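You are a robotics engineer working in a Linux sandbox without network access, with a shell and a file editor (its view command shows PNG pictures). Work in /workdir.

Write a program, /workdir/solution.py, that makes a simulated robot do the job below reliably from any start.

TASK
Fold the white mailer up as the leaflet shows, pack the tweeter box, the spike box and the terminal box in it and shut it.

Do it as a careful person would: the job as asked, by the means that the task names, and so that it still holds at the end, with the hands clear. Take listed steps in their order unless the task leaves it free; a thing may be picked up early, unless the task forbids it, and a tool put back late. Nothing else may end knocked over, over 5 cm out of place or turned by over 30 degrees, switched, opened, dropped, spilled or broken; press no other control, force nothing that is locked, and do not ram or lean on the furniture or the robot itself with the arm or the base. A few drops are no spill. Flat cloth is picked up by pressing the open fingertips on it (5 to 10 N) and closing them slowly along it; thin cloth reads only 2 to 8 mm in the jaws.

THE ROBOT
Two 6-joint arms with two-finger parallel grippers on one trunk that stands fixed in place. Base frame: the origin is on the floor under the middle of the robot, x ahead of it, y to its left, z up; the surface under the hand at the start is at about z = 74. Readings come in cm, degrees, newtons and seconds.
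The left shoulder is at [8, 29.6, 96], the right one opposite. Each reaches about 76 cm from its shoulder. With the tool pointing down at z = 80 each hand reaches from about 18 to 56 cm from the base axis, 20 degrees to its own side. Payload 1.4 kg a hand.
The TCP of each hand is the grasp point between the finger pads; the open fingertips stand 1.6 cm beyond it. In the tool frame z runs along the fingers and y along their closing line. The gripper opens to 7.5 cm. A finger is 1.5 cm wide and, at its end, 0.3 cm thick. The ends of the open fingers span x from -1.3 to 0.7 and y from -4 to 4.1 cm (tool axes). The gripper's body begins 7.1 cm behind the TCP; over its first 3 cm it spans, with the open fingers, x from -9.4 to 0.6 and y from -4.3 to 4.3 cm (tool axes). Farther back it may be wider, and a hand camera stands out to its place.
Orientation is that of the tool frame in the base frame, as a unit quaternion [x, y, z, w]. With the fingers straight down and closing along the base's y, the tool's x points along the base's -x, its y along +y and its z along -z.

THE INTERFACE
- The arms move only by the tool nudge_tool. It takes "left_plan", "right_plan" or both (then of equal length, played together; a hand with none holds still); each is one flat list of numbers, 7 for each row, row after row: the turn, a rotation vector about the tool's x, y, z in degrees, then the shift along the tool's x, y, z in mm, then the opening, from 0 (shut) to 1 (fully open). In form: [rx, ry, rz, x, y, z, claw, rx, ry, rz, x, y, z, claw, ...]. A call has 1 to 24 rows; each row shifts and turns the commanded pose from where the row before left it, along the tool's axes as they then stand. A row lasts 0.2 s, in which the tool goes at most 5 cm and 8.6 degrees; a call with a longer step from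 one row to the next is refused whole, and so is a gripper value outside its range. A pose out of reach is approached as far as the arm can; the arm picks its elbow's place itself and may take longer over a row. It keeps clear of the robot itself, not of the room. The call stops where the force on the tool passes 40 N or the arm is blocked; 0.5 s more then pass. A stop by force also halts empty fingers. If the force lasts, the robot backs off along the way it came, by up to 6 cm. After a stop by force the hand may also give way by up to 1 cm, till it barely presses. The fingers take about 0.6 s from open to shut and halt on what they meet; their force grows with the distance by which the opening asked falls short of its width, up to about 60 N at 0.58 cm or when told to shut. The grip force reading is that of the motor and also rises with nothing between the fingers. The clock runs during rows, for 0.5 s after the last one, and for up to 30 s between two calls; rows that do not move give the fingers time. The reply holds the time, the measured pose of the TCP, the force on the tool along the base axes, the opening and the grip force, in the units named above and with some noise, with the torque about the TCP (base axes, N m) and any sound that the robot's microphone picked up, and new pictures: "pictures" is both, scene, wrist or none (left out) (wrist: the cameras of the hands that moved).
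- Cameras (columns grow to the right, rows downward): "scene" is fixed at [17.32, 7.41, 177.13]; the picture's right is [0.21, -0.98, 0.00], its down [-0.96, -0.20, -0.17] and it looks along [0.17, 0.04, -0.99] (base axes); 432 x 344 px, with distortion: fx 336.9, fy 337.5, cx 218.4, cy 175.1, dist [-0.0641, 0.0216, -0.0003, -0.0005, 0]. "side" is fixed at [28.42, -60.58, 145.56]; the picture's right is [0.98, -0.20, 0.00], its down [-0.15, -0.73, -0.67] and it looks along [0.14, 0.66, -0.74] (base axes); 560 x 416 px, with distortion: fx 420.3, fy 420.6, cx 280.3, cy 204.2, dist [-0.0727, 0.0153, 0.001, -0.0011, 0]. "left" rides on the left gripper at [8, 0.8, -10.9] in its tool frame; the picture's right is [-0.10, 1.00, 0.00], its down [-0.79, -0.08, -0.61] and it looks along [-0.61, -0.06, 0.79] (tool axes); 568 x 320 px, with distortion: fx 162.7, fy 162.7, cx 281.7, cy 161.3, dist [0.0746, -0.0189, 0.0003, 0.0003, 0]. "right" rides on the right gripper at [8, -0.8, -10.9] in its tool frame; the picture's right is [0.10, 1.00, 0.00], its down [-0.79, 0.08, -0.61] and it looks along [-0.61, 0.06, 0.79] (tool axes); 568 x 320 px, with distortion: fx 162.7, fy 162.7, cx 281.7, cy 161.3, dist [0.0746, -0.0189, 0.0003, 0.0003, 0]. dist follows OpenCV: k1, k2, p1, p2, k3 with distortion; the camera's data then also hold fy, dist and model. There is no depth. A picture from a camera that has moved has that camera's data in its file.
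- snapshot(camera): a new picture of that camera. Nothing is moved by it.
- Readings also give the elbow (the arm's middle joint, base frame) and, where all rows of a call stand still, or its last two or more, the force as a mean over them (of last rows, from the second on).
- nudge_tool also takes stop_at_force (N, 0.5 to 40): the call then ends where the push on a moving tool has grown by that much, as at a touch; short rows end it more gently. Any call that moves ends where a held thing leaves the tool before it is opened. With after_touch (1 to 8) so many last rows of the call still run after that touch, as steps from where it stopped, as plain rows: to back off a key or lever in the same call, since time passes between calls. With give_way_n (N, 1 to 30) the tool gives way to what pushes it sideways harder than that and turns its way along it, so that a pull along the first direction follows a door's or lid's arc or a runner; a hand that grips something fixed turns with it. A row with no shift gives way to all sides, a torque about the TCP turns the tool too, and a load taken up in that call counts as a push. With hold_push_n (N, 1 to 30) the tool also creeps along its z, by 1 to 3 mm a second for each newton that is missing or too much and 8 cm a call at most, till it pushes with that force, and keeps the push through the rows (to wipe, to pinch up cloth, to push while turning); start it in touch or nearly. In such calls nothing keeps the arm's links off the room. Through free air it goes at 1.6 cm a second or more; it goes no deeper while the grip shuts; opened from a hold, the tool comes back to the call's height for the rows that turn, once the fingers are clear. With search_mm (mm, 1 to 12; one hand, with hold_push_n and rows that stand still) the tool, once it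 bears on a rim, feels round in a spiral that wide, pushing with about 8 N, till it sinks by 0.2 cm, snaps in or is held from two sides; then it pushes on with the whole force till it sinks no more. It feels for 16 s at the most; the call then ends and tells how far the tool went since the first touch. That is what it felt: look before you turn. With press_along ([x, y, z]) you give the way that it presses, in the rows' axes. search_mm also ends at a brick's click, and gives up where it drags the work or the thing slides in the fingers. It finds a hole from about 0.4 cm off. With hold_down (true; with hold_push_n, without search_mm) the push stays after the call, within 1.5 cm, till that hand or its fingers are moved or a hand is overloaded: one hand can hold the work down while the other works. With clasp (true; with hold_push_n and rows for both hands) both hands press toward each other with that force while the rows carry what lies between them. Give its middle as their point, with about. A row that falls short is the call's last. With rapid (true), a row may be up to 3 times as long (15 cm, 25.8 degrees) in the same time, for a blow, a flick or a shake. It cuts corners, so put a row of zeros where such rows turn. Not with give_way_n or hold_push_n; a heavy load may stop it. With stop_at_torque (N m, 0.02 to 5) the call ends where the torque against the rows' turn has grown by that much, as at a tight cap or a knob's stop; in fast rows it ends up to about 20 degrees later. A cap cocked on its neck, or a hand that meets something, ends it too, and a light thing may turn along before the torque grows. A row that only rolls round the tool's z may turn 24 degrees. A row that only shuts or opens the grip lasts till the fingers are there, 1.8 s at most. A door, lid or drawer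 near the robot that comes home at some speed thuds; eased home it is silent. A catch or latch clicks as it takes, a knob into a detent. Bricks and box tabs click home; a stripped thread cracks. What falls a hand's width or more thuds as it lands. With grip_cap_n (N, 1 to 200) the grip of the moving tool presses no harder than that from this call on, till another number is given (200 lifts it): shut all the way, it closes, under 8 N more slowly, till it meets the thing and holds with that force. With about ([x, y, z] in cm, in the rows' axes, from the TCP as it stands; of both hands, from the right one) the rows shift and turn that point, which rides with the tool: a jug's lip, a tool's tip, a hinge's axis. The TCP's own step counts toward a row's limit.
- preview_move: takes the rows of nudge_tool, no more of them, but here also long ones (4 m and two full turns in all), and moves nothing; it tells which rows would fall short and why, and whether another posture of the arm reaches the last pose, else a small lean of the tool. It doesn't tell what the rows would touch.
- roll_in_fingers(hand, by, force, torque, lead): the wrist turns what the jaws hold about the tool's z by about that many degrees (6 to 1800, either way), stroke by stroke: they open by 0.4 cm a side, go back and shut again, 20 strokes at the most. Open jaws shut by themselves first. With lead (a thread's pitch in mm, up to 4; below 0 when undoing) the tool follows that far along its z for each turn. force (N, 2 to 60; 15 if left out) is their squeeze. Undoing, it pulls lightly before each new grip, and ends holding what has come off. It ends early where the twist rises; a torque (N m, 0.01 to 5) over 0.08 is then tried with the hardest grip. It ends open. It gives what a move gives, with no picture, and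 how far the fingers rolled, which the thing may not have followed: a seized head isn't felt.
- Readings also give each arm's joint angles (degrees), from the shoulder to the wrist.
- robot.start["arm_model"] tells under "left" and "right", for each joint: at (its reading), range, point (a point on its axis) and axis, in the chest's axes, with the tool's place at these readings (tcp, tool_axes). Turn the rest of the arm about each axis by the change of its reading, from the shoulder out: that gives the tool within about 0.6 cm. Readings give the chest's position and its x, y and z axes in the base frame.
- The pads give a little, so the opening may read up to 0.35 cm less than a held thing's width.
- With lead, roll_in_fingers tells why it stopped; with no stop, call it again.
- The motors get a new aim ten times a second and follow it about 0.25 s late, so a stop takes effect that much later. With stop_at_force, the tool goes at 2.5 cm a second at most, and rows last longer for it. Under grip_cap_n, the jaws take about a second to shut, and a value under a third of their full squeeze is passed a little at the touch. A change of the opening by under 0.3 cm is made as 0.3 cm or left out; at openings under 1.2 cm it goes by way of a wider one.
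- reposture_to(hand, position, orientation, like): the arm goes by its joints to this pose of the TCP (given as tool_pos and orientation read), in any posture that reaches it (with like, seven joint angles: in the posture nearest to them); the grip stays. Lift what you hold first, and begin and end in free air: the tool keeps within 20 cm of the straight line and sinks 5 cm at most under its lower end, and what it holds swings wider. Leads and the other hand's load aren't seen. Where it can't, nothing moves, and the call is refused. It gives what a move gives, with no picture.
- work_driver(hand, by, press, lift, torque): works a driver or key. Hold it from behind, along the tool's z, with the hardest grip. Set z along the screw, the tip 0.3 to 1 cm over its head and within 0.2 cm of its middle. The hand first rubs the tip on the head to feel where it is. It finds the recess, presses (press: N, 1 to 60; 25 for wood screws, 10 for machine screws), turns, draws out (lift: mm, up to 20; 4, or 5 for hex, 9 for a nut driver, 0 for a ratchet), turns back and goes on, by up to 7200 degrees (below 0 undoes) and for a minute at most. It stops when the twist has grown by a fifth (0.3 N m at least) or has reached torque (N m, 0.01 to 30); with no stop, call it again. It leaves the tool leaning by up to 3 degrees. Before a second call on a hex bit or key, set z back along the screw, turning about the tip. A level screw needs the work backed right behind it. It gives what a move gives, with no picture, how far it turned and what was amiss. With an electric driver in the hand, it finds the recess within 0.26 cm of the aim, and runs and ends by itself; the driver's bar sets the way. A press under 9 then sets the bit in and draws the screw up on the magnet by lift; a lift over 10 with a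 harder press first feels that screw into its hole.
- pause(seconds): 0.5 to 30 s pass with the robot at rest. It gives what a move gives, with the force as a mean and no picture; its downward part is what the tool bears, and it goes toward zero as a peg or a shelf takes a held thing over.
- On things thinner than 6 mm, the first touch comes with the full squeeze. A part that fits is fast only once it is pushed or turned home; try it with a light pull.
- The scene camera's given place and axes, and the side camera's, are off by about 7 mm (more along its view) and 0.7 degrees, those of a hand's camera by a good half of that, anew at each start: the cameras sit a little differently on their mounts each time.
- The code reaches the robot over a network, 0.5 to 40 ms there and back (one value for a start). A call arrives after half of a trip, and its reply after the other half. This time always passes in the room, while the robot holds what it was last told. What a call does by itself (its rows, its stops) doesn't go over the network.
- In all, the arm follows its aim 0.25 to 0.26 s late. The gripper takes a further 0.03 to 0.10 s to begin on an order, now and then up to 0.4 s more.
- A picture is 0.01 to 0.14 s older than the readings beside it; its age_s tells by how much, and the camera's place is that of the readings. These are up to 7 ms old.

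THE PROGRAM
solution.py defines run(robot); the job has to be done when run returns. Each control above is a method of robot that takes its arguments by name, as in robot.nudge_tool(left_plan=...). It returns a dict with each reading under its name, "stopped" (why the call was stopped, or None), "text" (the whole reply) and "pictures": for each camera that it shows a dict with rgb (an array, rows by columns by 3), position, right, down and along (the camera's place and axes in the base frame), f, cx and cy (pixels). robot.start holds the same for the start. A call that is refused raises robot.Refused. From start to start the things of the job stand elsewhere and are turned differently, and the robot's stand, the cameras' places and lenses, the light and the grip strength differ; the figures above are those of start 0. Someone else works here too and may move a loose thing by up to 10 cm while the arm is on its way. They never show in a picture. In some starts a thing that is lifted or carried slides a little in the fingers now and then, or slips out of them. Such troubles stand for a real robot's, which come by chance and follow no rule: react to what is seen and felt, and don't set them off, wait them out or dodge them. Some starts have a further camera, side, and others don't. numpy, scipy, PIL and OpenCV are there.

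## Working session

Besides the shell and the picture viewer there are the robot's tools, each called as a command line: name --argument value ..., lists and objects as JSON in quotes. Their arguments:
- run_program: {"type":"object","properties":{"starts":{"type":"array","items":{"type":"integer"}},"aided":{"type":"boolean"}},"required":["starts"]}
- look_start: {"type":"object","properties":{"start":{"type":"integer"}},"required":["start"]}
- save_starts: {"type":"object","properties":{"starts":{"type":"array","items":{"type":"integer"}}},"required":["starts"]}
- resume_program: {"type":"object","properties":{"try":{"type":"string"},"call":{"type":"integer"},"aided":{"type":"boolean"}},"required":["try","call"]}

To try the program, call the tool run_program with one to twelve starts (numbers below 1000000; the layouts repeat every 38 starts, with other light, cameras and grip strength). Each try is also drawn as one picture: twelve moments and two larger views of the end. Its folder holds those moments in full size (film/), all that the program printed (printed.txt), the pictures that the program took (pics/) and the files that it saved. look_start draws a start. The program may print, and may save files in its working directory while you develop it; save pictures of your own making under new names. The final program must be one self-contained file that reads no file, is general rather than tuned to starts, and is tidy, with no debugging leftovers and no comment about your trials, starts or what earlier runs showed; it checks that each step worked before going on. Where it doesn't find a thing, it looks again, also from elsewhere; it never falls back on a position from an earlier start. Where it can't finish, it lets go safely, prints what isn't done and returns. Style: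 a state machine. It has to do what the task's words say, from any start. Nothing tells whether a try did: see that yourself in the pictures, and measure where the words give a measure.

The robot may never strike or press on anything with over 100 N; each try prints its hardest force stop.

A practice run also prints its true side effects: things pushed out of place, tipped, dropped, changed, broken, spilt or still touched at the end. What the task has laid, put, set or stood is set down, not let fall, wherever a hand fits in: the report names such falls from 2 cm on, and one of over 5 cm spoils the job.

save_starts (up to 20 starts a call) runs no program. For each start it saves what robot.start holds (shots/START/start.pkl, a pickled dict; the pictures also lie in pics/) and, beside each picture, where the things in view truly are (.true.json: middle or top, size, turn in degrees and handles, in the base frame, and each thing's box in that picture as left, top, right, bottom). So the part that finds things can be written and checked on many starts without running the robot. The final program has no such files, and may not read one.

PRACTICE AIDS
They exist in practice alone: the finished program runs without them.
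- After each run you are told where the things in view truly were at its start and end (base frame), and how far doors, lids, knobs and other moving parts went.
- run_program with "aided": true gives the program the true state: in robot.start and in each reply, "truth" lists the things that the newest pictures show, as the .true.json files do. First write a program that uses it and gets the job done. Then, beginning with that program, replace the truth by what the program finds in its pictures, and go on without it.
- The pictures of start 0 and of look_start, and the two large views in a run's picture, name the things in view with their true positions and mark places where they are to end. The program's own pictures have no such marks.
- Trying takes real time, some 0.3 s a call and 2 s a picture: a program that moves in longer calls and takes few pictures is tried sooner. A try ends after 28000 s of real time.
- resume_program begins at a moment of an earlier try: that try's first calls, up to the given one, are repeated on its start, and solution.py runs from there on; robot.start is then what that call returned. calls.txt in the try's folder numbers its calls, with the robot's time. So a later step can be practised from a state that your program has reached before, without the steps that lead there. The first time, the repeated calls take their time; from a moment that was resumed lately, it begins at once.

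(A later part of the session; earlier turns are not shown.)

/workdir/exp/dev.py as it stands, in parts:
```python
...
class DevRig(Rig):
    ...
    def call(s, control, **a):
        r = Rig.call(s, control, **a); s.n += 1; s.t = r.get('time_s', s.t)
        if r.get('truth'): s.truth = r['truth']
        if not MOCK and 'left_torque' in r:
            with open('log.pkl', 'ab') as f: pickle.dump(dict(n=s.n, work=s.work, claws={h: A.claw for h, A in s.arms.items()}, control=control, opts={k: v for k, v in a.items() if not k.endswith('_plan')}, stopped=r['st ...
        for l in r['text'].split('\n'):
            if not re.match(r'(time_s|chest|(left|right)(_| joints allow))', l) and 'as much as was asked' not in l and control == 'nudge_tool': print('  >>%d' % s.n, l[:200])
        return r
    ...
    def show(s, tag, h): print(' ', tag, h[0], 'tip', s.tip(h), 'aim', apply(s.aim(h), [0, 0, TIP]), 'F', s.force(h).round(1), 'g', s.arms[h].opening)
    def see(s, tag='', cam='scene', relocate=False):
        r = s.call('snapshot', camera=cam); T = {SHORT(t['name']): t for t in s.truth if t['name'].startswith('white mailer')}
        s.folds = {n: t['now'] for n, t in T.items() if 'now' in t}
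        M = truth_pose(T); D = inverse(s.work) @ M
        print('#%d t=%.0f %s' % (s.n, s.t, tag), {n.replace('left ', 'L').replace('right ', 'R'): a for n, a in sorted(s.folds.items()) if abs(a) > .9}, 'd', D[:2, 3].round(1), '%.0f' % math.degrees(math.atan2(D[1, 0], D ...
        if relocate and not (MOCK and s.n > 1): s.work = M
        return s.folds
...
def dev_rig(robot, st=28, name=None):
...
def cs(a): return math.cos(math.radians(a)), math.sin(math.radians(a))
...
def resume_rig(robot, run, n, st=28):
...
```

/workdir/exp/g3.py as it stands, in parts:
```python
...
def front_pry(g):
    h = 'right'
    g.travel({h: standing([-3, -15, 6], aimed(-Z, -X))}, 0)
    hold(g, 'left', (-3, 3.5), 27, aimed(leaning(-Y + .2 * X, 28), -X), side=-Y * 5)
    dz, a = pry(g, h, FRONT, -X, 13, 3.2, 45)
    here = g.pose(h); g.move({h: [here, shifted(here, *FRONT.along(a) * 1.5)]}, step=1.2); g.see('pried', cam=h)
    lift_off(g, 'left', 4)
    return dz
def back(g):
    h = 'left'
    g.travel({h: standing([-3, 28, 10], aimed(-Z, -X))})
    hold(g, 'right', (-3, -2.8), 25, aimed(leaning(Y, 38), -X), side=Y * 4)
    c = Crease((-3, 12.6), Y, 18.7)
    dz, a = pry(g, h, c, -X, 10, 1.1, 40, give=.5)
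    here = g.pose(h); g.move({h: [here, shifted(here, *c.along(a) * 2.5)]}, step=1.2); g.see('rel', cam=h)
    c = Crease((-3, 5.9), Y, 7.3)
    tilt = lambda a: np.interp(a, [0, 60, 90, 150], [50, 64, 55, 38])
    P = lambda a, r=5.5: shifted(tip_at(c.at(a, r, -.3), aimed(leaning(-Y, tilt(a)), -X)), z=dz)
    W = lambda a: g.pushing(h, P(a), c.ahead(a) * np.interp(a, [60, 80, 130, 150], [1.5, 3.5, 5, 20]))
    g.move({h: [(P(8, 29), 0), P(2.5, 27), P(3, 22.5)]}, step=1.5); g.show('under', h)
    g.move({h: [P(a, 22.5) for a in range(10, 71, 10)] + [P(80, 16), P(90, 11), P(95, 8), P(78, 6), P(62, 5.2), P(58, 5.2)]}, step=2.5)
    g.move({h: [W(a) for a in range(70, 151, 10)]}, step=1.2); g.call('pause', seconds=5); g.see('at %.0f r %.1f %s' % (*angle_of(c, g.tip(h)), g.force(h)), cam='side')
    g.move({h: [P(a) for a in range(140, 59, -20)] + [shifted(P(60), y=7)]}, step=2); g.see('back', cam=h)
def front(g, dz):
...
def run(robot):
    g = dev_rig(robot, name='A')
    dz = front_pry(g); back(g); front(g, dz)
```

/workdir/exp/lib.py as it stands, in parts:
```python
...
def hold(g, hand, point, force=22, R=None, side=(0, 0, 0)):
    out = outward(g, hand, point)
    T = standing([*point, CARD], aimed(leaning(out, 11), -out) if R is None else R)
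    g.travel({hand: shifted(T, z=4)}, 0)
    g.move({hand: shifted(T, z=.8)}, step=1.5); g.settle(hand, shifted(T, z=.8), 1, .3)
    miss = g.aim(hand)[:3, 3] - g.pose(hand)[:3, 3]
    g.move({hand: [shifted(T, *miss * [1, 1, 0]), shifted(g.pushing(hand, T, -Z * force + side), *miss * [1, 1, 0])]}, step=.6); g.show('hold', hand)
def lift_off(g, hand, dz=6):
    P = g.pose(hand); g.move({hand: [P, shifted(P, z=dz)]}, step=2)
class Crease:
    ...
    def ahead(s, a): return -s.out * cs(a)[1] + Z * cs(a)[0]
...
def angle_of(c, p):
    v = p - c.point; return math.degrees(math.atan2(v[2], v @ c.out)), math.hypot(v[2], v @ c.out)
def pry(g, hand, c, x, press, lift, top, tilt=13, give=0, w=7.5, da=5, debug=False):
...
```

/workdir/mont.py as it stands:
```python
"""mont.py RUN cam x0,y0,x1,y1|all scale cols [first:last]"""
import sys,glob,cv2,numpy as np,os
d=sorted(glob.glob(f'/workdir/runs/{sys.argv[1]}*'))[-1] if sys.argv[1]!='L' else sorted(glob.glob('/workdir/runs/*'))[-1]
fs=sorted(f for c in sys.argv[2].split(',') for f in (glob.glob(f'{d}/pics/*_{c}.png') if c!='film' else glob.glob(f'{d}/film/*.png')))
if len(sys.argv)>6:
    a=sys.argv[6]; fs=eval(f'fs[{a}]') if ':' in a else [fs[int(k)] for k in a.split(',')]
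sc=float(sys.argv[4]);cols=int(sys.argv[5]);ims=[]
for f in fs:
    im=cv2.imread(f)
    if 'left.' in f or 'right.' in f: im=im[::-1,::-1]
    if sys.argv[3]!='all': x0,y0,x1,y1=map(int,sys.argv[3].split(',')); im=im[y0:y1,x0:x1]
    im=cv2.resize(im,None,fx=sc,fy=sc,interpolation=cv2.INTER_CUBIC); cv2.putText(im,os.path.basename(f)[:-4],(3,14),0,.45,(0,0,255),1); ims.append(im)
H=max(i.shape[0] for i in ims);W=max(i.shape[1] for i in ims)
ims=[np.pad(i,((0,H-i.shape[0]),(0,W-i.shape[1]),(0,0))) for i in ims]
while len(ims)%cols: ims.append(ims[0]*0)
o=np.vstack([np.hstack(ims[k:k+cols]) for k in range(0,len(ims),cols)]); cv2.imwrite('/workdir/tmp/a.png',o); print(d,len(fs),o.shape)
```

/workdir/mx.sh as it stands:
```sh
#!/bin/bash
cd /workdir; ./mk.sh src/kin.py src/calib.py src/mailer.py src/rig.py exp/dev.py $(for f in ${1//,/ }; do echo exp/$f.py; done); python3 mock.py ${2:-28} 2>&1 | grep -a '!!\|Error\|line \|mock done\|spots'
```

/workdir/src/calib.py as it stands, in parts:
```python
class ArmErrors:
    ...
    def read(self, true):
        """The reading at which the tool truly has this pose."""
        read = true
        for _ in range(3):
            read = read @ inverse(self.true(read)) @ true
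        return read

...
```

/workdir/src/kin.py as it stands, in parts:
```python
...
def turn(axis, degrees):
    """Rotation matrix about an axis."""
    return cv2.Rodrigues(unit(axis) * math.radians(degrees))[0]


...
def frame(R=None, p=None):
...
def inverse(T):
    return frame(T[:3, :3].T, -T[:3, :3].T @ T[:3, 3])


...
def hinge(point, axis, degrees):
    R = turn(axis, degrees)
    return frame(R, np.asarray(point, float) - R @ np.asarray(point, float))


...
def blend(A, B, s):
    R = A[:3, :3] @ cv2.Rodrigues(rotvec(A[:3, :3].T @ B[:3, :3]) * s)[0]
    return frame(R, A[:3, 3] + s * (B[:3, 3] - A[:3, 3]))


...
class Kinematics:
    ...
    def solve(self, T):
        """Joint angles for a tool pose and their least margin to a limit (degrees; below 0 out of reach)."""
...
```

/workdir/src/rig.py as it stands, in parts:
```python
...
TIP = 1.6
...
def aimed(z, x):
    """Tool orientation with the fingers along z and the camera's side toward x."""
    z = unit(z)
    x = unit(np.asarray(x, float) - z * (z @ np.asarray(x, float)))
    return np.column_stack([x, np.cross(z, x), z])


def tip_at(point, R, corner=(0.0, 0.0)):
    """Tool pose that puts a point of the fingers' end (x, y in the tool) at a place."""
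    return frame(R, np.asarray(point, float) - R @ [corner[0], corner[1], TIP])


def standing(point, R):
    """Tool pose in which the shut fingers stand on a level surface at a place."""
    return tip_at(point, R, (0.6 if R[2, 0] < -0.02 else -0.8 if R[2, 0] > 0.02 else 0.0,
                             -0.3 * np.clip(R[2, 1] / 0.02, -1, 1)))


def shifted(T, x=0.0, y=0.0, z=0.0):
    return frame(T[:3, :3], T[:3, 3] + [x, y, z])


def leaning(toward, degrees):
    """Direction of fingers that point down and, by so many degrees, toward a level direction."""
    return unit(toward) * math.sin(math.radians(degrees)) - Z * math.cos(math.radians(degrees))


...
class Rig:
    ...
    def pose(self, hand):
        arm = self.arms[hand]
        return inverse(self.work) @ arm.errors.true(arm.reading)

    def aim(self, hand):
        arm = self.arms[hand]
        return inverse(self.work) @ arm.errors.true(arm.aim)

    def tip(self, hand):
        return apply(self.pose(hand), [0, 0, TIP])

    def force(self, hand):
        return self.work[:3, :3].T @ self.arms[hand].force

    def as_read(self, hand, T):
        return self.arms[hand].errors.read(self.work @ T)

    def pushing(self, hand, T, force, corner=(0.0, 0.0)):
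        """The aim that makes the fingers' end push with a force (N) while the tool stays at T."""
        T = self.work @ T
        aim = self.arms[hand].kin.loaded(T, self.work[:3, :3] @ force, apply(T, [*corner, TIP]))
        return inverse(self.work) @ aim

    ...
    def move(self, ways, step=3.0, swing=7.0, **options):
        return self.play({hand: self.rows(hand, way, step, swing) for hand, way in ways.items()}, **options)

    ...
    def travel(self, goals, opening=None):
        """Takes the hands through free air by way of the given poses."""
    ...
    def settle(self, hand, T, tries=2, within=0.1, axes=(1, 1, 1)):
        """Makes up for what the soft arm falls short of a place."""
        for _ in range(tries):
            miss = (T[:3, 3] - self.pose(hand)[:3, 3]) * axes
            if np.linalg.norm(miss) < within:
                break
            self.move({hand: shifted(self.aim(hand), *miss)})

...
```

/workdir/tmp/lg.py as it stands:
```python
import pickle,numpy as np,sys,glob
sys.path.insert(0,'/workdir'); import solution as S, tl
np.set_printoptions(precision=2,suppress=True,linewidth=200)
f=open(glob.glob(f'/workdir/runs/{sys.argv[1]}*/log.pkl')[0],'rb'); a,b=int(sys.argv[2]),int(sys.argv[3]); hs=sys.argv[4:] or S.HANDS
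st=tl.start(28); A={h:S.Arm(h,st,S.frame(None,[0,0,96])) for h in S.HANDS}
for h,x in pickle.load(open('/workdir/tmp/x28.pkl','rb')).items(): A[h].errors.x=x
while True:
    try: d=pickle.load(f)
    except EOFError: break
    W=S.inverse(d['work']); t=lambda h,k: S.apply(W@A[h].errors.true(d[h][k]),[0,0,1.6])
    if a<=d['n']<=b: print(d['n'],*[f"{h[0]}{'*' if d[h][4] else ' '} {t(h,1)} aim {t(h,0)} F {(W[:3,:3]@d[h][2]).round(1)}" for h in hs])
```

resume_program --try "024_start28" --call 21 --aided true

```text
start 28: the program ran to its end; ended at 131 s after 48 calls; force stops 0; side effects: mailer is still touched; picture: runs/044_start28/film.png
truly, at the start (base frame, cm): white mailer middle [35.5, 1.8, 74.1], turned -90.0 degrees; tweeter box middle [50.2, 34.7, 74.9], turned 11.0 degrees; white mailer inside top [35.9, 1.8, 74.3], turned -90.0 degrees; spike box middle [58.6, -23.6, 74.8], turned 80.0 degrees; terminal box middle [41.7, -29.9, 74.8], turned 43.0 degrees; white mailer left outer wall middle [35.4, 15.8, 74.1], turned to -0.0 degrees (shut 90.0, open 0.0); white mailer left front ear middle [26.0, 14.4, 74.1], turned to -0.0 degrees (shut 90.0, open 0.0); white mailer left wall top middle [35.4, 19.8, 74.1], turned to 0.0 degrees (shut 90.0, open 0.0); red lead middle [36.4, -63.0, 74.3]; white mailer front wall middle [25.9, 1.8, 74.1], turned to -0.0 degrees (shut 90.0, open 0.0); white mailer left back ear middle [44.8, 14.5, 74.1], turned to 0.0 degrees (shut 90.0, open 0.0); white mailer left inner wall middle [35.4, 23.7, 74.1], turned to 0.0 degrees (shut 90.0, open 0.0); white mailer back wall middle [45.0, 1.8, 74.1], turned to -0.0 degrees (shut 90.0, open 0.0); red plug middle [48.8, -60.6, 74.7], turned -90.0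 degrees; red plug middle [48.8, -65.4, 74.7], turned -90.0 degrees; white mailer right front ear middle [26.1, -10.9, 74.1], turned to -0.0 degrees (shut 90.0, open 0.0)
truly, at the end (base frame, cm): white mailer middle [35.5, -3.1, 74.1], turned -1.0 degrees; tweeter box middle [50.2, 34.7, 74.9], turned 11.0 degrees; white mailer inside top [35.5, -2.7, 74.3], turned -1.0 degrees; spike box middle [58.6, -23.6, 74.8], turned 80.0 degrees; terminal box middle [41.7, -29.9, 74.8], turned 43.0 degrees; white mailer back wall middle [35.7, 5.9, 76.0], turned to 30.0 degrees (shut 90.0, open 0.0); white mailer front wall middle [35.4, -9.6, 77.7], turned to 81.3 degrees (shut 90.0, open 0.0); white mailer lid middle [35.7, 6.7, 83.0], turned to 84.8 degrees (shut 90.0, open 0.0); white mailer left outer wall middle [21.5, -2.9, 74.2], turned to 0.0 degrees (shut 90.0, open 0.0); white mailer left back ear middle [23.1, 6.0, 75.9], turned to 0.1 degrees (shut 90.0, open 0.0); white mailer left front ear middle [22.8, -9.4, 77.6], turned to -0.9 degrees (shut 90.0, open 0.0); white mailer left lid wing middle [23.8, 6.9, 83.0], turned to -0.6 degrees (shut 90.0, open 0.0); white mailer left wall top middle [17.5, -2.8, 74.2], turned to 0.0 degrees (shut 90.0, open 0.0); white mailer tuck flap middle [35.7, 4.3, 91.5], turned to -25.8 degrees (shut 90.0, open 0.0); white mailer right back ear middle [48.3, 5.6, 75.9], turned to 0.0 degrees (shut 90.0, open 0.0); white mailer right outer wall middle [49.5, -3.4, 74.2], turned to 0.0 degrees (shut 90.0, open 0.0)
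truly, parts that move: white mailer left outer wall turns from 90 (shut) to 0 (open) degrees: -0 at the start, -0.3 to 0.2 on the way, 0 at the end; white mailer left front ear turns from 90 (shut) to 0 (open) degrees: -0 at the start, -13.7 to 0.1 on the way, -0.9 at the end; white mailer left wall top turns from 90 (shut) to 0 (open) degrees: 0 at the start, 0 to 0 on the way, 0 at the end; white mailer front wall turns from 90 (shut) to 0 (open) degrees: -0 at the start, -0 to 141.7 on the way, 81.3 at the end; white mailer left back ear turns from 90 (shut) to 0 (open) degrees: 0 at the start, 0 to 0.1 on the way, 0.1 at the end; white mailer left inner wall turns from 90 (shut) to 0 (open) degrees: 0 at the start, 0 to 0 on the way, 0 at the end; white mailer back wall turns from 90 (shut) to 0 (open) degrees: -0 at the start, -0.1 to 59 on the way, 30 at the end; white mailer right front ear turns from 90 (shut) to 0 (open) degrees: -0 at the start, -13.7 to -0 on the way, -0.9 at the end
  hold l tip [-3.16  3.75 -0.31] aim [-7.56  9.37 -6.17] F [ 0.7  5.9 26.1] g 0.0
  in [0.04 0.64 0.28] [ -1.16 -13.12   4.6 ]
  pried 47.5 r 7.26 [ -0.4  -11.11   5.  ]
#33 t=58 pried {'front': 20.4} d [-0.  0.] -0 
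  hold r tip [-3.71 -3.36  0.29] aim [-6.62 -7.69 -5.4 ] F [-0.4 -4.1 22.4] g 0.0
  in [-0.09 -0.63 -0.1 ] [ 0.6  11.01  5.7 ]
  pried 40.2 r 18.43 [-2.26  8.56  4.  ]
#47 t=84 rel {'front': 20.4, 'lid': 9.5} d [-0.  0.] -0 
  under l tip [-3.35 28.77  0.78] aim [-3.   28.38  0.93] F [ 1.1  0.5 -0.3] g 0.0
#53 t=104 at 154 r 7.1 [0.38 0.91 9.7 ] {'back': 58.9, 'front': 20.4, 'Lwing': -6.8, 'lid': 137.7, 'Rwing': -6.9, 'tuck': -63.1} d [-0.  0.] 0 
#55 t=107 back {'back': 35.5, 'front': 20.4, 'Lwing': -7.2, 'lid': 137.5, 'tuck': -17.7} d [-0.  0.] -0 
  hold l tip [-3.32  2.38 -0.11] aim [-4.24  4.22 -4.44] F [-1.3  3.1 19.2] g 0.0
#64 t=120 under {'back': 30.0, 'front': 20.4, 'lid': 84.9, 'tuck': -25.8} d [-0.1  0.5] 0 
#67 t=129 over 146 r 5.3 [ 1.09 -4.68 10.1 ] {'back': 30.0, 'front': 141.7, 'Lfront ear': -13.7, 'lid': 84.8, 'Rfront ear': -13.7, 'tuck': -25.8} d [-0.1  0.5] -0 
#69 t=131 front {'back': 30.0, 'front': 81.3, 'lid': 84.8, 'tuck': -25.8} d [-0.1  0.5] 0
```

```bash
cd /workdir; python3 tmp/lg.py 044 48 55 left;  python3 tmp/lg.py 042 35 46 left; python3 mont.py L film all 0.7 4
```

```text
48 l* [-3.35 28.77  0.78] aim [-3.   28.38  0.93] F [ 1.1  0.5 -0.3]
49 l* [-2.63  6.83  7.06] aim [-3.    7.44  5.85] F [ 0.6 -0.6  2.8]
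50 l* [-2.62  8.39  5.6 ] aim [-3.    8.91  4.3 ] F [ 0.4 -0.3  3.1]
51 l* [-3.02 -0.52  3.36] aim [-4.81  2.36 -1.  ] F [-1.2  0.6 10.5]
52 l  [-3.   -0.51  3.27] aim [-4.81  2.36 -1.  ] F [0.4 0.9 9.7]
54 l* [-3.37 15.94  4.78] aim [-3.   15.91  4.66] F [-1.3  0.3  0.5]
35 l* [-3.46 28.49  0.74] aim [-3.   28.38  0.94] F [-0.3  0.5  0. ]
36 l* [-2.75  7.27  7.11] aim [-3.    7.44  5.87] F [-0.2  1.9  3.7]
37 l* [-2.84  8.68  4.85] aim [-3.    8.8   4.14] F [1.8 0.8 1.2]
39 l* [-3.32  5.66  4.69] aim [-3.01  4.54  5.72] F [-0.9  2.8 -0.7]
41 l* [-3.33  3.27  3.93] aim [-3.19  2.4   3.92] F [1.2 5.5 3.6]
43 l* [-3.35  2.34  2.88] aim [-4.24  2.24  0.09] F [-0.3  9.5 13.2]
45 l  [-3.35  2.29  2.84] aim [-4.24  2.24  0.09] F [ 0.2  8.7 12.5]
46 l* [-3.41 15.64  4.43] aim [-3.   15.76  4.42] F [-1.  -0.5 -0.1]
/workdir/runs/044_start28 12 (840, 1792, 3)
```

View /workdir/tmp/a.png

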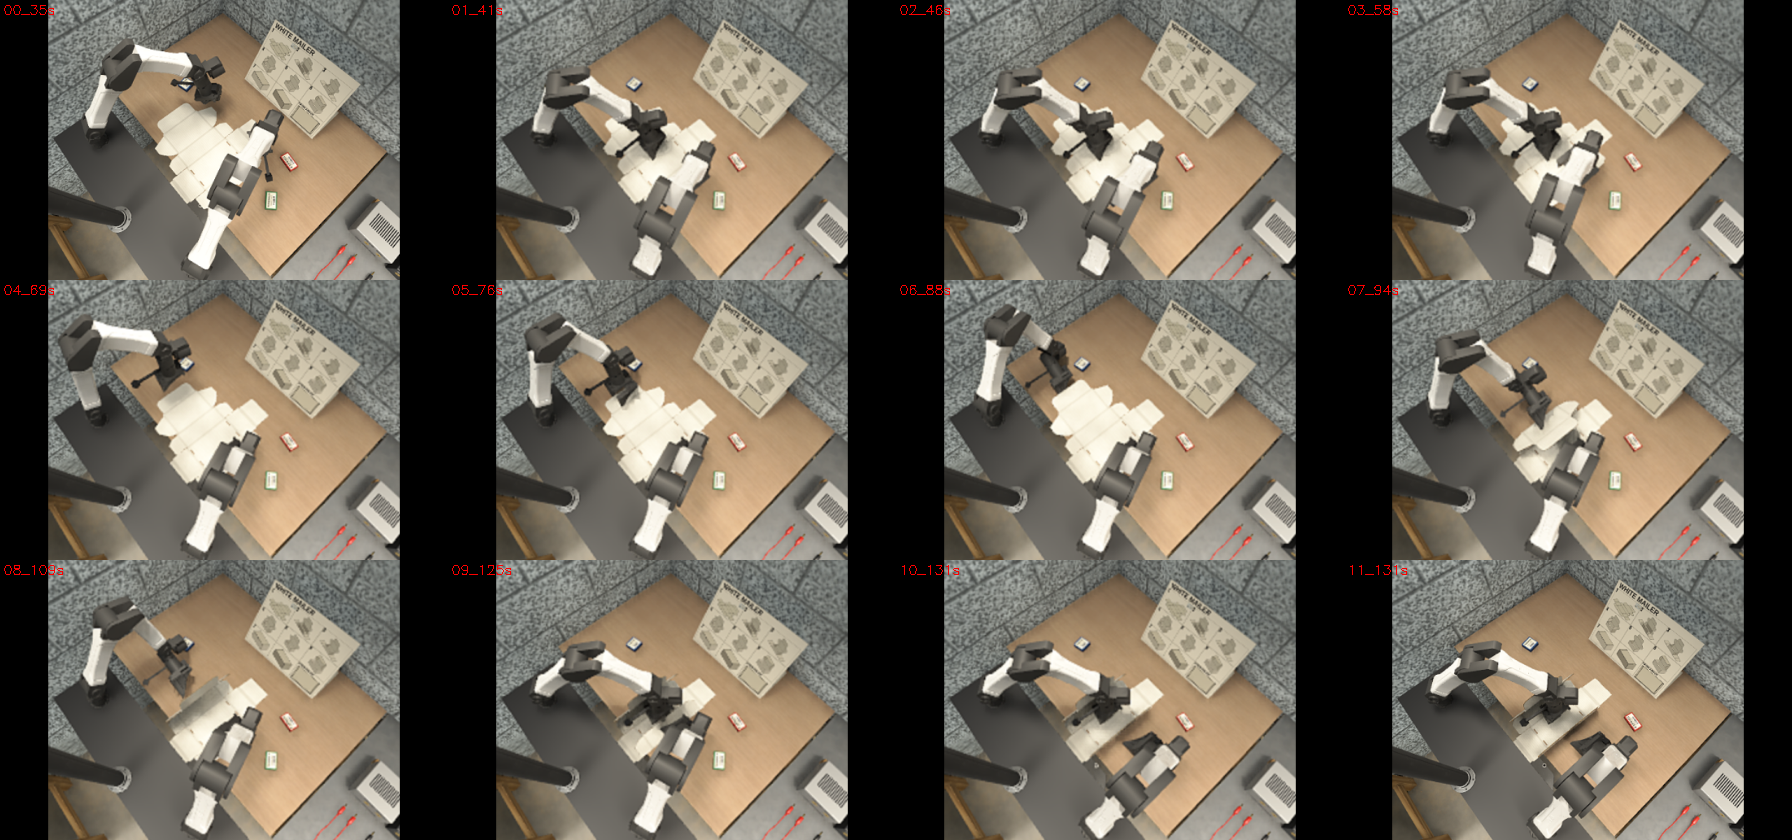

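```bash
cd /workdir; python3 - <<'EOF'
s=open('exp/g3.py').read()
a=s.index("    g.move({h: [(P(8, 29), 0)"); b=s.index("    g.move({h: [W(a) for a in range(70, 151, 10)]}")
s=s[:a]+"""    g.move({h: [(P(8, 29), 0), P(2.5, 27), P(3, 23)]}, step=1.5); g.show('under', h)
    g.move({h: [P(a, 22.5) for a in range(10, 111, 10)]}, step=3); g.see('lifted', cam=h)
    Q = lambda y, z, t: shifted(tip_at([-3, y, z], aimed(leaning(-Y, t), -X)), z=dz)
    g.move({h: [P(a, 21) for a in range(95, 49, -15)] + [Q(22, 8, 64), Q(17, 4, 66)]}, step=3.5); g.see('free', cam=h)
    g.move({h: [Q(10.8, 2.7, 66), P(45, 5.2), P(58, 5.2)]}, step=1.5); g.see('in %.0f r %.1f %s' % (*angle_of(c, g.tip(h)), g.force(h)), cam='side')
"""+s[b:]
s=s.replace("tilt = lambda a: np.interp(a, [0, 60, 90, 150], [50, 64, 55, 38])","tilt = lambda a: np.interp(a, [0, 30, 60, 90, 150], [50, 64, 66, 55, 38])")
a=s.index("    g.travel({h: standing([-3, 28, 10]"); b=s.index("    c = Crease((-3, 5.9), Y, 7.3)")
s=s[:a]+"    dz = -.1\n    if g.n < 47:\n"+''.join('    '+l+'\n' for l in s[a:b].splitlines())+s[b:]
s=s.replace("""    g = dev_rig(robot, name='A')
    dz = front_pry(g); back(g); front(g, dz)""","""    g = resume_rig(robot, '044', 47)
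    back(g); front(g, .28)""")
open('exp/g3.py','w').write(s)
EOF
./mx.sh lib,g3
```

```text
mock done 14 calls 38.400000000000006
```

resume_program --try "044_start28" --call 47 --aided true

```text
start 28: the program ran to its end; ended at 135 s after 26 calls; force stops 0; side effects: mailer is still touched; picture: runs/045_start28/film.png
truly, at the start (base frame, cm): white mailer middle [35.5, 1.8, 74.1], turned -90.0 degrees; tweeter box middle [50.2, 34.7, 74.9], turned 11.0 degrees; white mailer inside top [35.9, 1.8, 74.3], turned -90.0 degrees; spike box middle [58.6, -23.6, 74.8], turned 80.0 degrees; terminal box middle [41.7, -29.9, 74.8], turned 43.0 degrees; white mailer left outer wall middle [35.4, 15.8, 74.1], turned to -0.0 degrees (shut 90.0, open 0.0); white mailer left front ear middle [26.0, 14.4, 74.1], turned to -0.0 degrees (shut 90.0, open 0.0); white mailer left wall top middle [35.4, 19.8, 74.1], turned to 0.0 degrees (shut 90.0, open 0.0); red lead middle [36.4, -63.0, 74.3]; white mailer front wall middle [25.9, 1.8, 74.1], turned to -0.0 degrees (shut 90.0, open 0.0); white mailer left back ear middle [44.8, 14.5, 74.1], turned to 0.0 degrees (shut 90.0, open 0.0); white mailer left inner wall middle [35.4, 23.7, 74.1], turned to 0.0 degrees (shut 90.0, open 0.0); white mailer back wall middle [45.0, 1.8, 74.1], turned to -0.0 degrees (shut 90.0, open 0.0); red plug middle [48.8, -60.6, 74.7], turned -90.0 degrees; red plug middle [48.8, -65.4, 74.7], turned -90.0 degrees; white mailer right front ear middle [26.1, -10.9, 74.1], turned to -0.0 degrees (shut 90.0, open 0.0)
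truly, at the end (base frame, cm): white mailer middle [35.6, -3.6, 74.1], turned -1.0 degrees; tweeter box middle [50.2, 34.7, 74.9], turned 11.0 degrees; white mailer inside top [35.6, -3.2, 74.3], turned -1.0 degrees; spike box middle [58.6, -23.6, 74.8], turned 80.0 degrees; terminal box middle [41.7, -29.9, 74.8], turned 43.0 degrees; white mailer back wall middle [35.7, 3.1, 77.7], turned to 77.7 degrees (shut 90.0, open 0.0); white mailer front wall middle [35.5, -10.0, 77.7], turned to 82.0 degrees (shut 90.0, open 0.0); white mailer left back ear middle [23.1, 3.7, 77.5], turned to -10.4 degrees (shut 90.0, open 0.0); white mailer left outer wall middle [21.6, -3.3, 74.2], turned to 0.0 degrees (shut 90.0, open 0.0); white mailer left front ear middle [22.8, -10.0, 77.6], turned to -4.3 degrees (shut 90.0, open 0.0); white mailer lid middle [35.7, 5.4, 86.8], turned to -3.2 degrees (shut 90.0, open 0.0); white mailer left wall top middle [17.6, -3.3, 74.2], turned to 0.0 degrees (shut 90.0, open 0.0); white mailer left lid wing middle [23.8, 5.6, 86.8], turned to 0.1 degrees (shut 90.0, open 0.0); white mailer right back ear middle [48.3, 3.3, 77.5], turned to -10.4 degrees (shut 90.0, open 0.0); white mailer right front ear middle [48.1, -10.4, 77.6], turned to -4.3 degrees (shut 90.0, open 0.0); white mailer right outer wall middle [49.6, -3.8, 74.1], turned to 0.0 degrees (shut 90.0, open 0.0)
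truly, parts that move: white mailer left outer wall turns from 90 (shut) to 0 (open) degrees: -0 at the start, -0.3 to -0 on the way, 0 at the end; white mailer left front ear turns from 90 (shut) to 0 (open) degrees: -0 at the start, -16.8 to 0.1 on the way, -4.3 at the end; white mailer left wall top turns from 90 (shut) to 0 (open) degrees: 0 at the start, 0 to 0 on the way, 0 at the end; white mailer front wall turns from 90 (shut) to 0 (open) degrees: -0 at the start, -0 to 142.7 on the way, 82 at the end; white mailer left back ear turns from 90 (shut) to 0 (open) degrees: 0 at the start, -25.1 to 0.1 on the way, -10.4 at the end; white mailer left inner wall turns from 90 (shut) to 0 (open) degrees: 0 at the start, 0 to 0 on the way, 0 at the end; white mailer back wall turns from 90 (shut) to 0 (open) degrees: -0 at the start, -0.1 to 145.8 on the way, 77.7 at the end; white mailer right front ear turns from 90 (shut) to 0 (open) degrees: -0 at the start, -16.8 to -0 on the way, -4.3 at the end
  under l tip [-3.34 29.16  0.94] aim [-3.   28.88  0.95] F [ 0.9  1.1 -0.2] g 0.0
#50 t=93 lifted {'back': 81.0, 'front': 20.4, 'lid': 38.1, 'tuck': 3.4} d [-0.  0.] -0 
#52 t=96 free {'back': 32.5, 'front': 20.4, 'lid': 17.7, 'tuck': 1.4} d [-0.  0.] 0 
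#54 t=98 in 45 r 4.9 [-0.8   0.09 -0.8 ] {'back': 45.9, 'front': 20.4, 'lid': 16.0, 'tuck': 1.2} d [-0.  0.] 0 
#57 t=107 at 149 r 4.7 [ 0.82  9.82 16.4 ] {'back': 145.8, 'front': 20.4, 'Lback ear': -25.1, 'lid': -23.8, 'Rback ear': -25.1, 'tuck': -3.6} d [-0.  0.] 0 
#59 t=111 back {'back': 81.6, 'front': 20.4, 'Lback ear': -10.4, 'lid': -3.2, 'tuck': -1.3} d [-0.  0.] -0 
  hold l tip [-3.33  2.38 -0.12] aim [-4.37  4.15 -4.44] F [-0.4  2.9 18.9] g 0.0
#68 t=124 under {'back': 77.7, 'front': 20.6, 'Lback ear': -10.4, 'lid': -3.2, 'Rback ear': -10.4} d [-0.  0.] -0 
#71 t=133 over 145 r 5.2 [ 0.29 -5.1   9.9 ] {'back': 77.7, 'front': 142.7, 'Lback ear': -10.4, 'Lfront ear': -16.8, 'lid': -3.2, 'Rback ear': -10.4, 'Rfront ear': -16.8} d [-0.  0.] -0 
#73 t=135 front {'back': 77.7, 'front': 82.0, 'Lback ear': -10.4, 'Lfront ear': -4.3, 'lid': -3.2, 'Rback ear': -10.4, 'Rfront ear': -4.3} d [-0.  0.] -0
```

```bash
cd /workdir; cat > exp/g4.py <<'EOF'
def level_pose(x, y, yaw): return frame(turn(Z, yaw), [x, y, 74.0])
def swing(g):
    h = 'left'; G = tip_at([-5, -6.3, 5.0], aimed(leaning(X, 15), -X))
    lift_off(g, h, 9.5)
    g.travel({'right': [standing([-3, -22, 12], aimed(leaning(Y, 30), -X)), standing([-6, -26, 20], aimed(-Z, -X))], h: [shifted(G, y=3, z=4.5), shifted(G, z=4)]}, 4.5)
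    g.move({h: G}, step=1.5); g.settle(h, G, 1, .2); g.move({h: 0}); g.show('grip', h)
    M, goal = g.work, level_pose(36, 0, -90); A = g.aim(h)
    g.move({h: [inverse(M) @ blend(M, goal, s) @ A for s in np.linspace(0, 1, 9)[1:]]}, step=2, swing=6)
    g.work = goal; g.show('turned', h); g.move({h: 4.5}); lift_off(g, h, 5); g.see('B', relocate=True)
def ear(g, h, s, e, dz, top=155, debug=False):
    hinge_at = np.array([s * 9.99, e * 6.2, 0]); z = 2.2
    along = lambda a: s * X * cs(a)[0] - e * Y * cs(a)[1]; ahead = lambda a: -s * X * cs(a)[1] - e * Y * cs(a)[0]
    R = aimed(leaning(-s * X, 45), Z)
    P = lambda a, off=-.4: tip_at(hinge_at + along(a) * 4.3 + ahead(a) * off + Z * (z + dz), R)
    g.travel({h: [shifted(P(-20), x=s * 4, z=2)]}, 0); g.move({h: P(-20)}, step=1.5); g.settle(h, P(-20), 1, .2, (0, 0, 1))
    miss = (g.aim(h)[2, 3] - g.pose(h)[2, 3]) * .5
    W = lambda a: shifted(g.pushing(h, P(a), ahead(a) * 2), z=miss)
    for A in ([range(0, 46, 15), range(60, 91, 15), range(105, 136, 15), range(145, top + 1, 10)] if debug else [list(range(0, top, 15)) + [top]]):
        g.move({h: [W(a) for a in A]}, step=1.2)
        if debug: g.see('%s %s' % (g.tip(h), g.force(h)), cam=h)
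    g.call('pause', seconds=3)
    g.move({h: [P(a) for a in range(top - 20, 59, -25)] + [shifted(P(60), x=s * 4.5)]}, step=2); g.see('ear')
def run(robot):
    g = resume_rig(robot, '045', 73)
    swing(g)
    R = aimed(leaning(-X, 20), X)
    g.travel({'left': standing([-18, -6, 10], aimed(leaning(X, 30), -Y)), 'right': [standing([22, -6, 16], aimed(-Z, X)), standing([4, 0, 11], R)]}, 0)
    hold(g, 'right', (4, 0), 16, R); g.see('held')
    ear(g, 'left', -1, -1, 0, debug=True)
    ear(g, 'left', -1, 1, 0, debug=True)
EOF
./mx.sh lib,g4
```

```text
  !! body 0.2 left call 78
mock done 25 calls 41.900000000000006
```

resume_program --try "045_start28" --call 73 --aided true

```text
start 28: the program ran to its end; ended at 189 s after 42 calls; force stops 0; side effects: mailer is still touched; picture: runs/046_start28/film.png
truly, at the start (base frame, cm): white mailer middle [35.5, 1.8, 74.1], turned -90.0 degrees; tweeter box middle [50.2, 34.7, 74.9], turned 11.0 degrees; white mailer inside top [35.9, 1.8, 74.3], turned -90.0 degrees; spike box middle [58.6, -23.6, 74.8], turned 80.0 degrees; terminal box middle [41.7, -29.9, 74.8], turned 43.0 degrees; white mailer left outer wall middle [35.4, 15.8, 74.1], turned to -0.0 degrees (shut 90.0, open 0.0); white mailer left front ear middle [26.0, 14.4, 74.1], turned to -0.0 degrees (shut 90.0, open 0.0); white mailer left wall top middle [35.4, 19.8, 74.1], turned to 0.0 degrees (shut 90.0, open 0.0); red lead middle [36.4, -63.0, 74.3]; white mailer front wall middle [25.9, 1.8, 74.1], turned to -0.0 degrees (shut 90.0, open 0.0); white mailer left back ear middle [44.8, 14.5, 74.1], turned to 0.0 degrees (shut 90.0, open 0.0); white mailer left inner wall middle [35.4, 23.7, 74.1], turned to 0.0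 degrees (shut 90.0, open 0.0); white mailer back wall middle [45.0, 1.8, 74.1], turned to -0.0 degrees (shut 90.0, open 0.0); red plug middle [48.8, -60.6, 74.7], turned -90.0 degrees; red plug middle [48.8, -65.4, 74.7], turned -90.0 degrees; white mailer right front ear middle [26.1, -10.9, 74.1], turned to -0.0 degrees (shut 90.0, open 0.0)
truly, at the end (base frame, cm): white mailer middle [35.2, -1.3, 74.1], turned -89.0 degrees; tweeter box middle [50.2, 34.7, 74.9], turned 11.0 degrees; white mailer inside top [35.6, -1.3, 74.3], turned -89.0 degrees; spike box middle [58.6, -23.6, 74.8], turned 80.0 degrees; terminal box middle [38.7, -32.1, 74.8], turned 68.0 degrees; white mailer left wall top middle [34.9, 16.6, 74.2], turned to -0.1 degrees (shut 90.0, open 0.0); white mailer left outer wall middle [34.9, 12.7, 74.2], turned to 0.0 degrees (shut 90.0, open 0.0); white mailer left inner wall middle [34.8, 20.6, 74.2], turned to 0.1 degrees (shut 90.0, open 0.0); white mailer left back ear middle [42.4, 11.4, 77.3], turned to -10.6 degrees (shut 90.0, open 0.0); white mailer front wall middle [28.2, -1.5, 77.6], turned to 72.0 degrees (shut 90.0, open 0.0); white mailer back wall middle [42.3, -1.2, 77.6], turned to 71.7 degrees (shut 90.0, open 0.0); white mailer right outer wall middle [35.6, -15.3, 74.2], turned to 0.0 degrees (shut 90.0, open 0.0); white mailer left front ear middle [30.5, 8.8, 78.3], turned to 85.6 degrees (shut 90.0, open 0.0); white mailer right front ear middle [28.4, -14.1, 77.4], turned to -4.3 degrees (shut 90.0, open 0.0); white mailer right back ear middle [43.0, -13.8, 77.3], turned to -10.3 degrees (shut 90.0, open 0.0); white mailer right wall top middle [35.6, -19.3, 74.2], turned to 0.0 degrees (shut 90.0, open 0.0)
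truly, parts that move: white mailer left outer wall turns from 90 (shut) to 0 (open) degrees: -0 at the start, -0 to 1.3 on the way, 0 at the end; white mailer left front ear turns from 90 (shut) to 0 (open) degrees: -0 at the start, -16.8 to 150 on the way, 85.6 at the end; white mailer left wall top turns from 90 (shut) to 0 (open) degrees: 0 at the start, -0.1 to 0 on the way, -0.1 at the end; white mailer front wall turns from 90 (shut) to 0 (open) degrees: -0 at the start, -0 to 142.7 on the way, 72 at the end; white mailer left back ear turns from 90 (shut) to 0 (open) degrees: 0 at the start, -25.1 to 0.1 on the way, -10.6 at the end; white mailer left inner wall turns from 90 (shut) to 0 (open) degrees: 0 at the start, 0 to 0.1 on the way, 0.1 at the end; white mailer back wall turns from 90 (shut) to 0 (open) degrees: -0 at the start, -0 to 145.8 on the way, 71.7 at the end; white mailer right front ear turns from 90 (shut) to 0 (open) degrees: -0 at the start, -16.8 to -0 on the way, -4.3 at the end
  grip l tip [-4.88 -6.31  5.06] aim [-4.89 -6.14  4.28] F [ 0.7 -0.3  1.7] g 0.25
  turned l tip [-3.95 -6.4   5.1 ] aim [-4.89 -6.14  4.28] F [ 3.4 -0.   4.5] g 0.25
#82 t=149 B {'back': 74.7, 'front': 82.1, 'Lback ear': -10.4, 'Lfront ear': -4.3, 'lid': -3.3, 'Rfront ear': -4.3, 'tuck': -1.3} d [ 1.3 -0.7] 1 
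  hold r tip [ 4.27 -0.91  0.54] aim [ 6.99 -4.19 -3.07] F [ 0.3 -0.1 13.1] g 0.0
#88 t=159 held {'back': 74.7, 'front': 82.0, 'Lfront ear': -4.3, 'lid': -3.3, 'Rback ear': -10.4, 'Rfront ear': -4.3} d [-0.  0.] 0 
#92 t=165 [-13.44  -3.42   2.42] [-1.03 -2.19  0.2 ] {'back': 74.7, 'front': 89.0, 'Lback ear': -10.3, 'Lfront ear': 38.8, 'Rback ear': -10.4, 'Rfront ear': -4.3} d [-0.  0.] 0 
#94 t=166 [-10.44  -2.15   2.45] [-1.61 -0.58  0.5 ] {'back': 74.7, 'front': 83.1, 'Lback ear': -10.3, 'Lfront ear': 88.1, 'Rback ear': -10.4, 'Rfront ear': -4.3} d [-0.  0.] 0 
#96 t=168 [-7.16 -3.28  2.44] [-1.59  0.62  0.3 ] {'back': 74.7, 'front': 74.7, 'Lback ear': -10.3, 'Lfront ear': 138.1, 'Rback ear': -10.4, 'Rfront ear': -4.3} d [-0.  0.] 0 
  !! margin left (np.float64(-2.0305776760172307), 1) [ 20.36  35.46 146.17 -21.71  45.85 120.03]
  >>97 left hand out of reach, approached as far as the arm can: row 2 (row 2: joint 6 at its end (1 is at the shoulder); short by 0.8 cm and 0.0 degrees)
#98 t=169 [-6.67 -4.07  2.33] [-1.18  1.72  0.  ] {'back': 74.7, 'front': 72.1, 'Lback ear': -10.3, 'Lfront ear': 150.0, 'Rback ear': -10.4, 'Rfront ear': -4.3} d [-0.  0.] 0 
#101 t=174 ear {'back': 74.7, 'front': 72.0, 'Lback ear': -10.3, 'Lfront ear': 85.7, 'Rback ear': -10.3, 'Rfront ear': -4.3} d [-0.  0.] 0 
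#106 t=179 [-13.14   3.07   2.12] [-1.29  1.12  0.6 ] {'back': 71.7, 'front': 72.0, 'Lback ear': -10.7, 'Lfront ear': 85.6, 'Rback ear': -10.3, 'Rfront ear': -4.3} d [ 0. -0.] 1 
#108 t=180 [-10.02   1.71   2.21] [-0.49  0.41  1.7 ] {'back': 71.7, 'front': 72.0, 'Lback ear': -10.7, 'Lfront ear': 85.6, 'Rback ear': -10.3, 'Rfront ear': -4.3} d [ 0. -0.] 1 
#110 t=182 [-6.82  3.02  2.7 ] [ 0.08 -1.4   0.1 ] {'back': 71.7, 'front': 72.0, 'Lback ear': -10.7, 'Lfront ear': 85.6, 'Rback ear': -10.3, 'Rfront ear': -4.3} d [ 0. -0.] 1 
#112 t=183 [-6.01  4.51  2.71] [-0.71 -0.99  0.1 ] {'back': 71.7, 'front': 72.0, 'Lback ear': -10.7, 'Lfront ear': 85.6, 'lid': -3.3, 'Rback ear': -10.3, 'Rfront ear': -4.3} d [ 0. -0.] 1 
#115 t=189 ear {'back': 71.7, 'front': 72.0, 'Lback ear': -10.6, 'Lfront ear': 85.6, 'Rback ear': -10.3, 'Rfront ear': -4.3} d [ 0.  -0.1] 1
```

```bash
cd /workdir; python3 tmp/lg.py 046 100 106 left; python3 mont.py L film 60,20,400,260 1.3 4
```

```text
100 l* [-16.85  -3.01   2.33] aim [-16.99  -2.68   2.2 ] F [-0.5  0.7  0. ]
102 l* [-17.6    7.63   4.56] aim [-17.89   8.05   4.2 ] F [ 1.  -0.3 -0.6]
103 l* [-13.95   7.64   2.41] aim [-13.89   8.05   2.2 ] F [-1.1  0.1  1. ]
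104 l* [-13.91   7.55   2.2 ] aim [-13.89   8.05   1.98] F [-0.9 -1.2  1.7]
105 l* [-13.14   3.07   2.12] aim [-12.92   2.53   2.09] F [-1.3  1.1  0.6]
/workdir/runs/046_start28 12 (936, 1768, 3)
```

View /workdir/tmp/a.png

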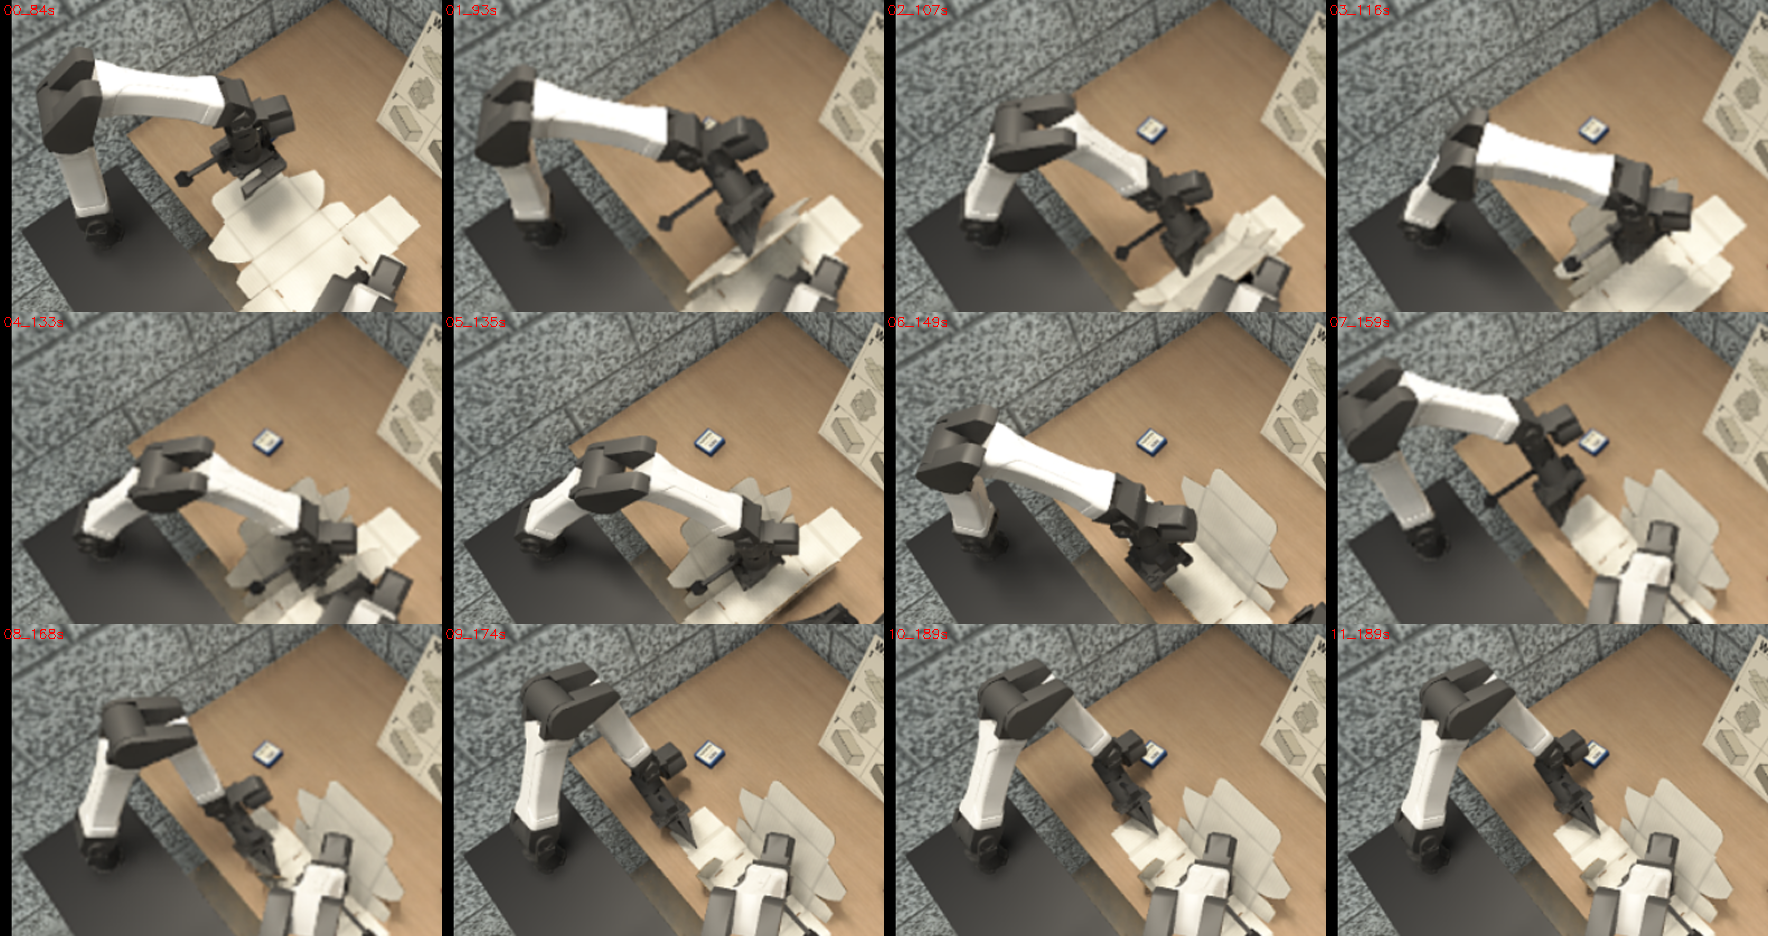

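```bash
cd /workdir; cat >> exp/lib.py <<'EOF'
def rolled(g, h, T, limit=114):
    q = g.arms[h].kin.solve(g.as_read(h, T))[0][5]; more = q - np.clip(q, -limit, limit)
    if not more: return T
    A, B = (T @ hinge([0, 0, TIP], Z, k * more) for k in (1, -1))
    return min(A, B, key=lambda T: abs(g.arms[h].kin.solve(g.as_read(h, T))[0][5]))
EOF
cat > exp/g5.py <<'EOF'
def ear(g, h, s, e, dz, top=155, debug=False):
    hinge_at = np.array([s * 9.99, e * 6.3, 0]); z = 2.0
    along = lambda a: s * X * cs(a)[0] - e * Y * cs(a)[1]; ahead = lambda a: -s * X * cs(a)[1] - e * Y * cs(a)[0]
    R = aimed(leaning(-s * X, 45), Z)
    P = lambda a, off=-.4: rolled(g, h, tip_at(hinge_at + along(a) * 4.3 + ahead(a) * off + Z * (z + dz), R))
    S = shifted(P(0), y=e * 2.8)
    g.travel({h: [shifted(S, x=s * 4, z=1.5)]}, 0); g.move({h: S}, step=1.5); g.settle(h, S, 1, .2, (0, 0, 1))
    miss = (g.aim(h)[2, 3] - g.pose(h)[2, 3]) * .5
    W = lambda a: shifted(g.pushing(h, P(a), ahead(a) * 2), z=miss)
    for A in ([range(0, 46, 15), range(60, 91, 15), range(105, 136, 15), range(145, top + 1, 10)] if debug else [list(range(0, top, 15)) + [top]]):
        g.move({h: [W(a) for a in A]}, step=1.2)
        if debug: g.see('%s %s' % (g.tip(h), g.force(h)), cam=h)
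    g.call('pause', seconds=3)
    g.move({h: [P(a) for a in range(top - 20, 59, -25)] + [shifted(P(60), x=s * 5.5)]}, step=2); g.see('ear')
def side_pry(g, h, s, y=-2):
    c = Crease((s * 10.33, y), s * X, 14.75)
    dz, a = pry(g, h, c, -Y, 9, 1.1, 36, give=.3, debug=True)
    here = g.pose(h); g.move({h: [here, shifted(here, *c.along(a) * 2.5)]}, step=1.2); g.see('rel', cam=h)
def run(robot):
    g = resume_rig(robot, '046', 101)
    ear(g, 'left', -1, 1, 0, debug=True)
    g.travel({'left': standing([-24, 0, 8], aimed(leaning(X, 13), -Y))})
    hold(g, 'right', (5, 0), 27, aimed(leaning(-X, 20), X), side=-X * 4)
    side_pry(g, 'left', -1, 0)
EOF
./mx.sh lib,g5
```

```text
mock done 24 calls 34.99999999999999
```

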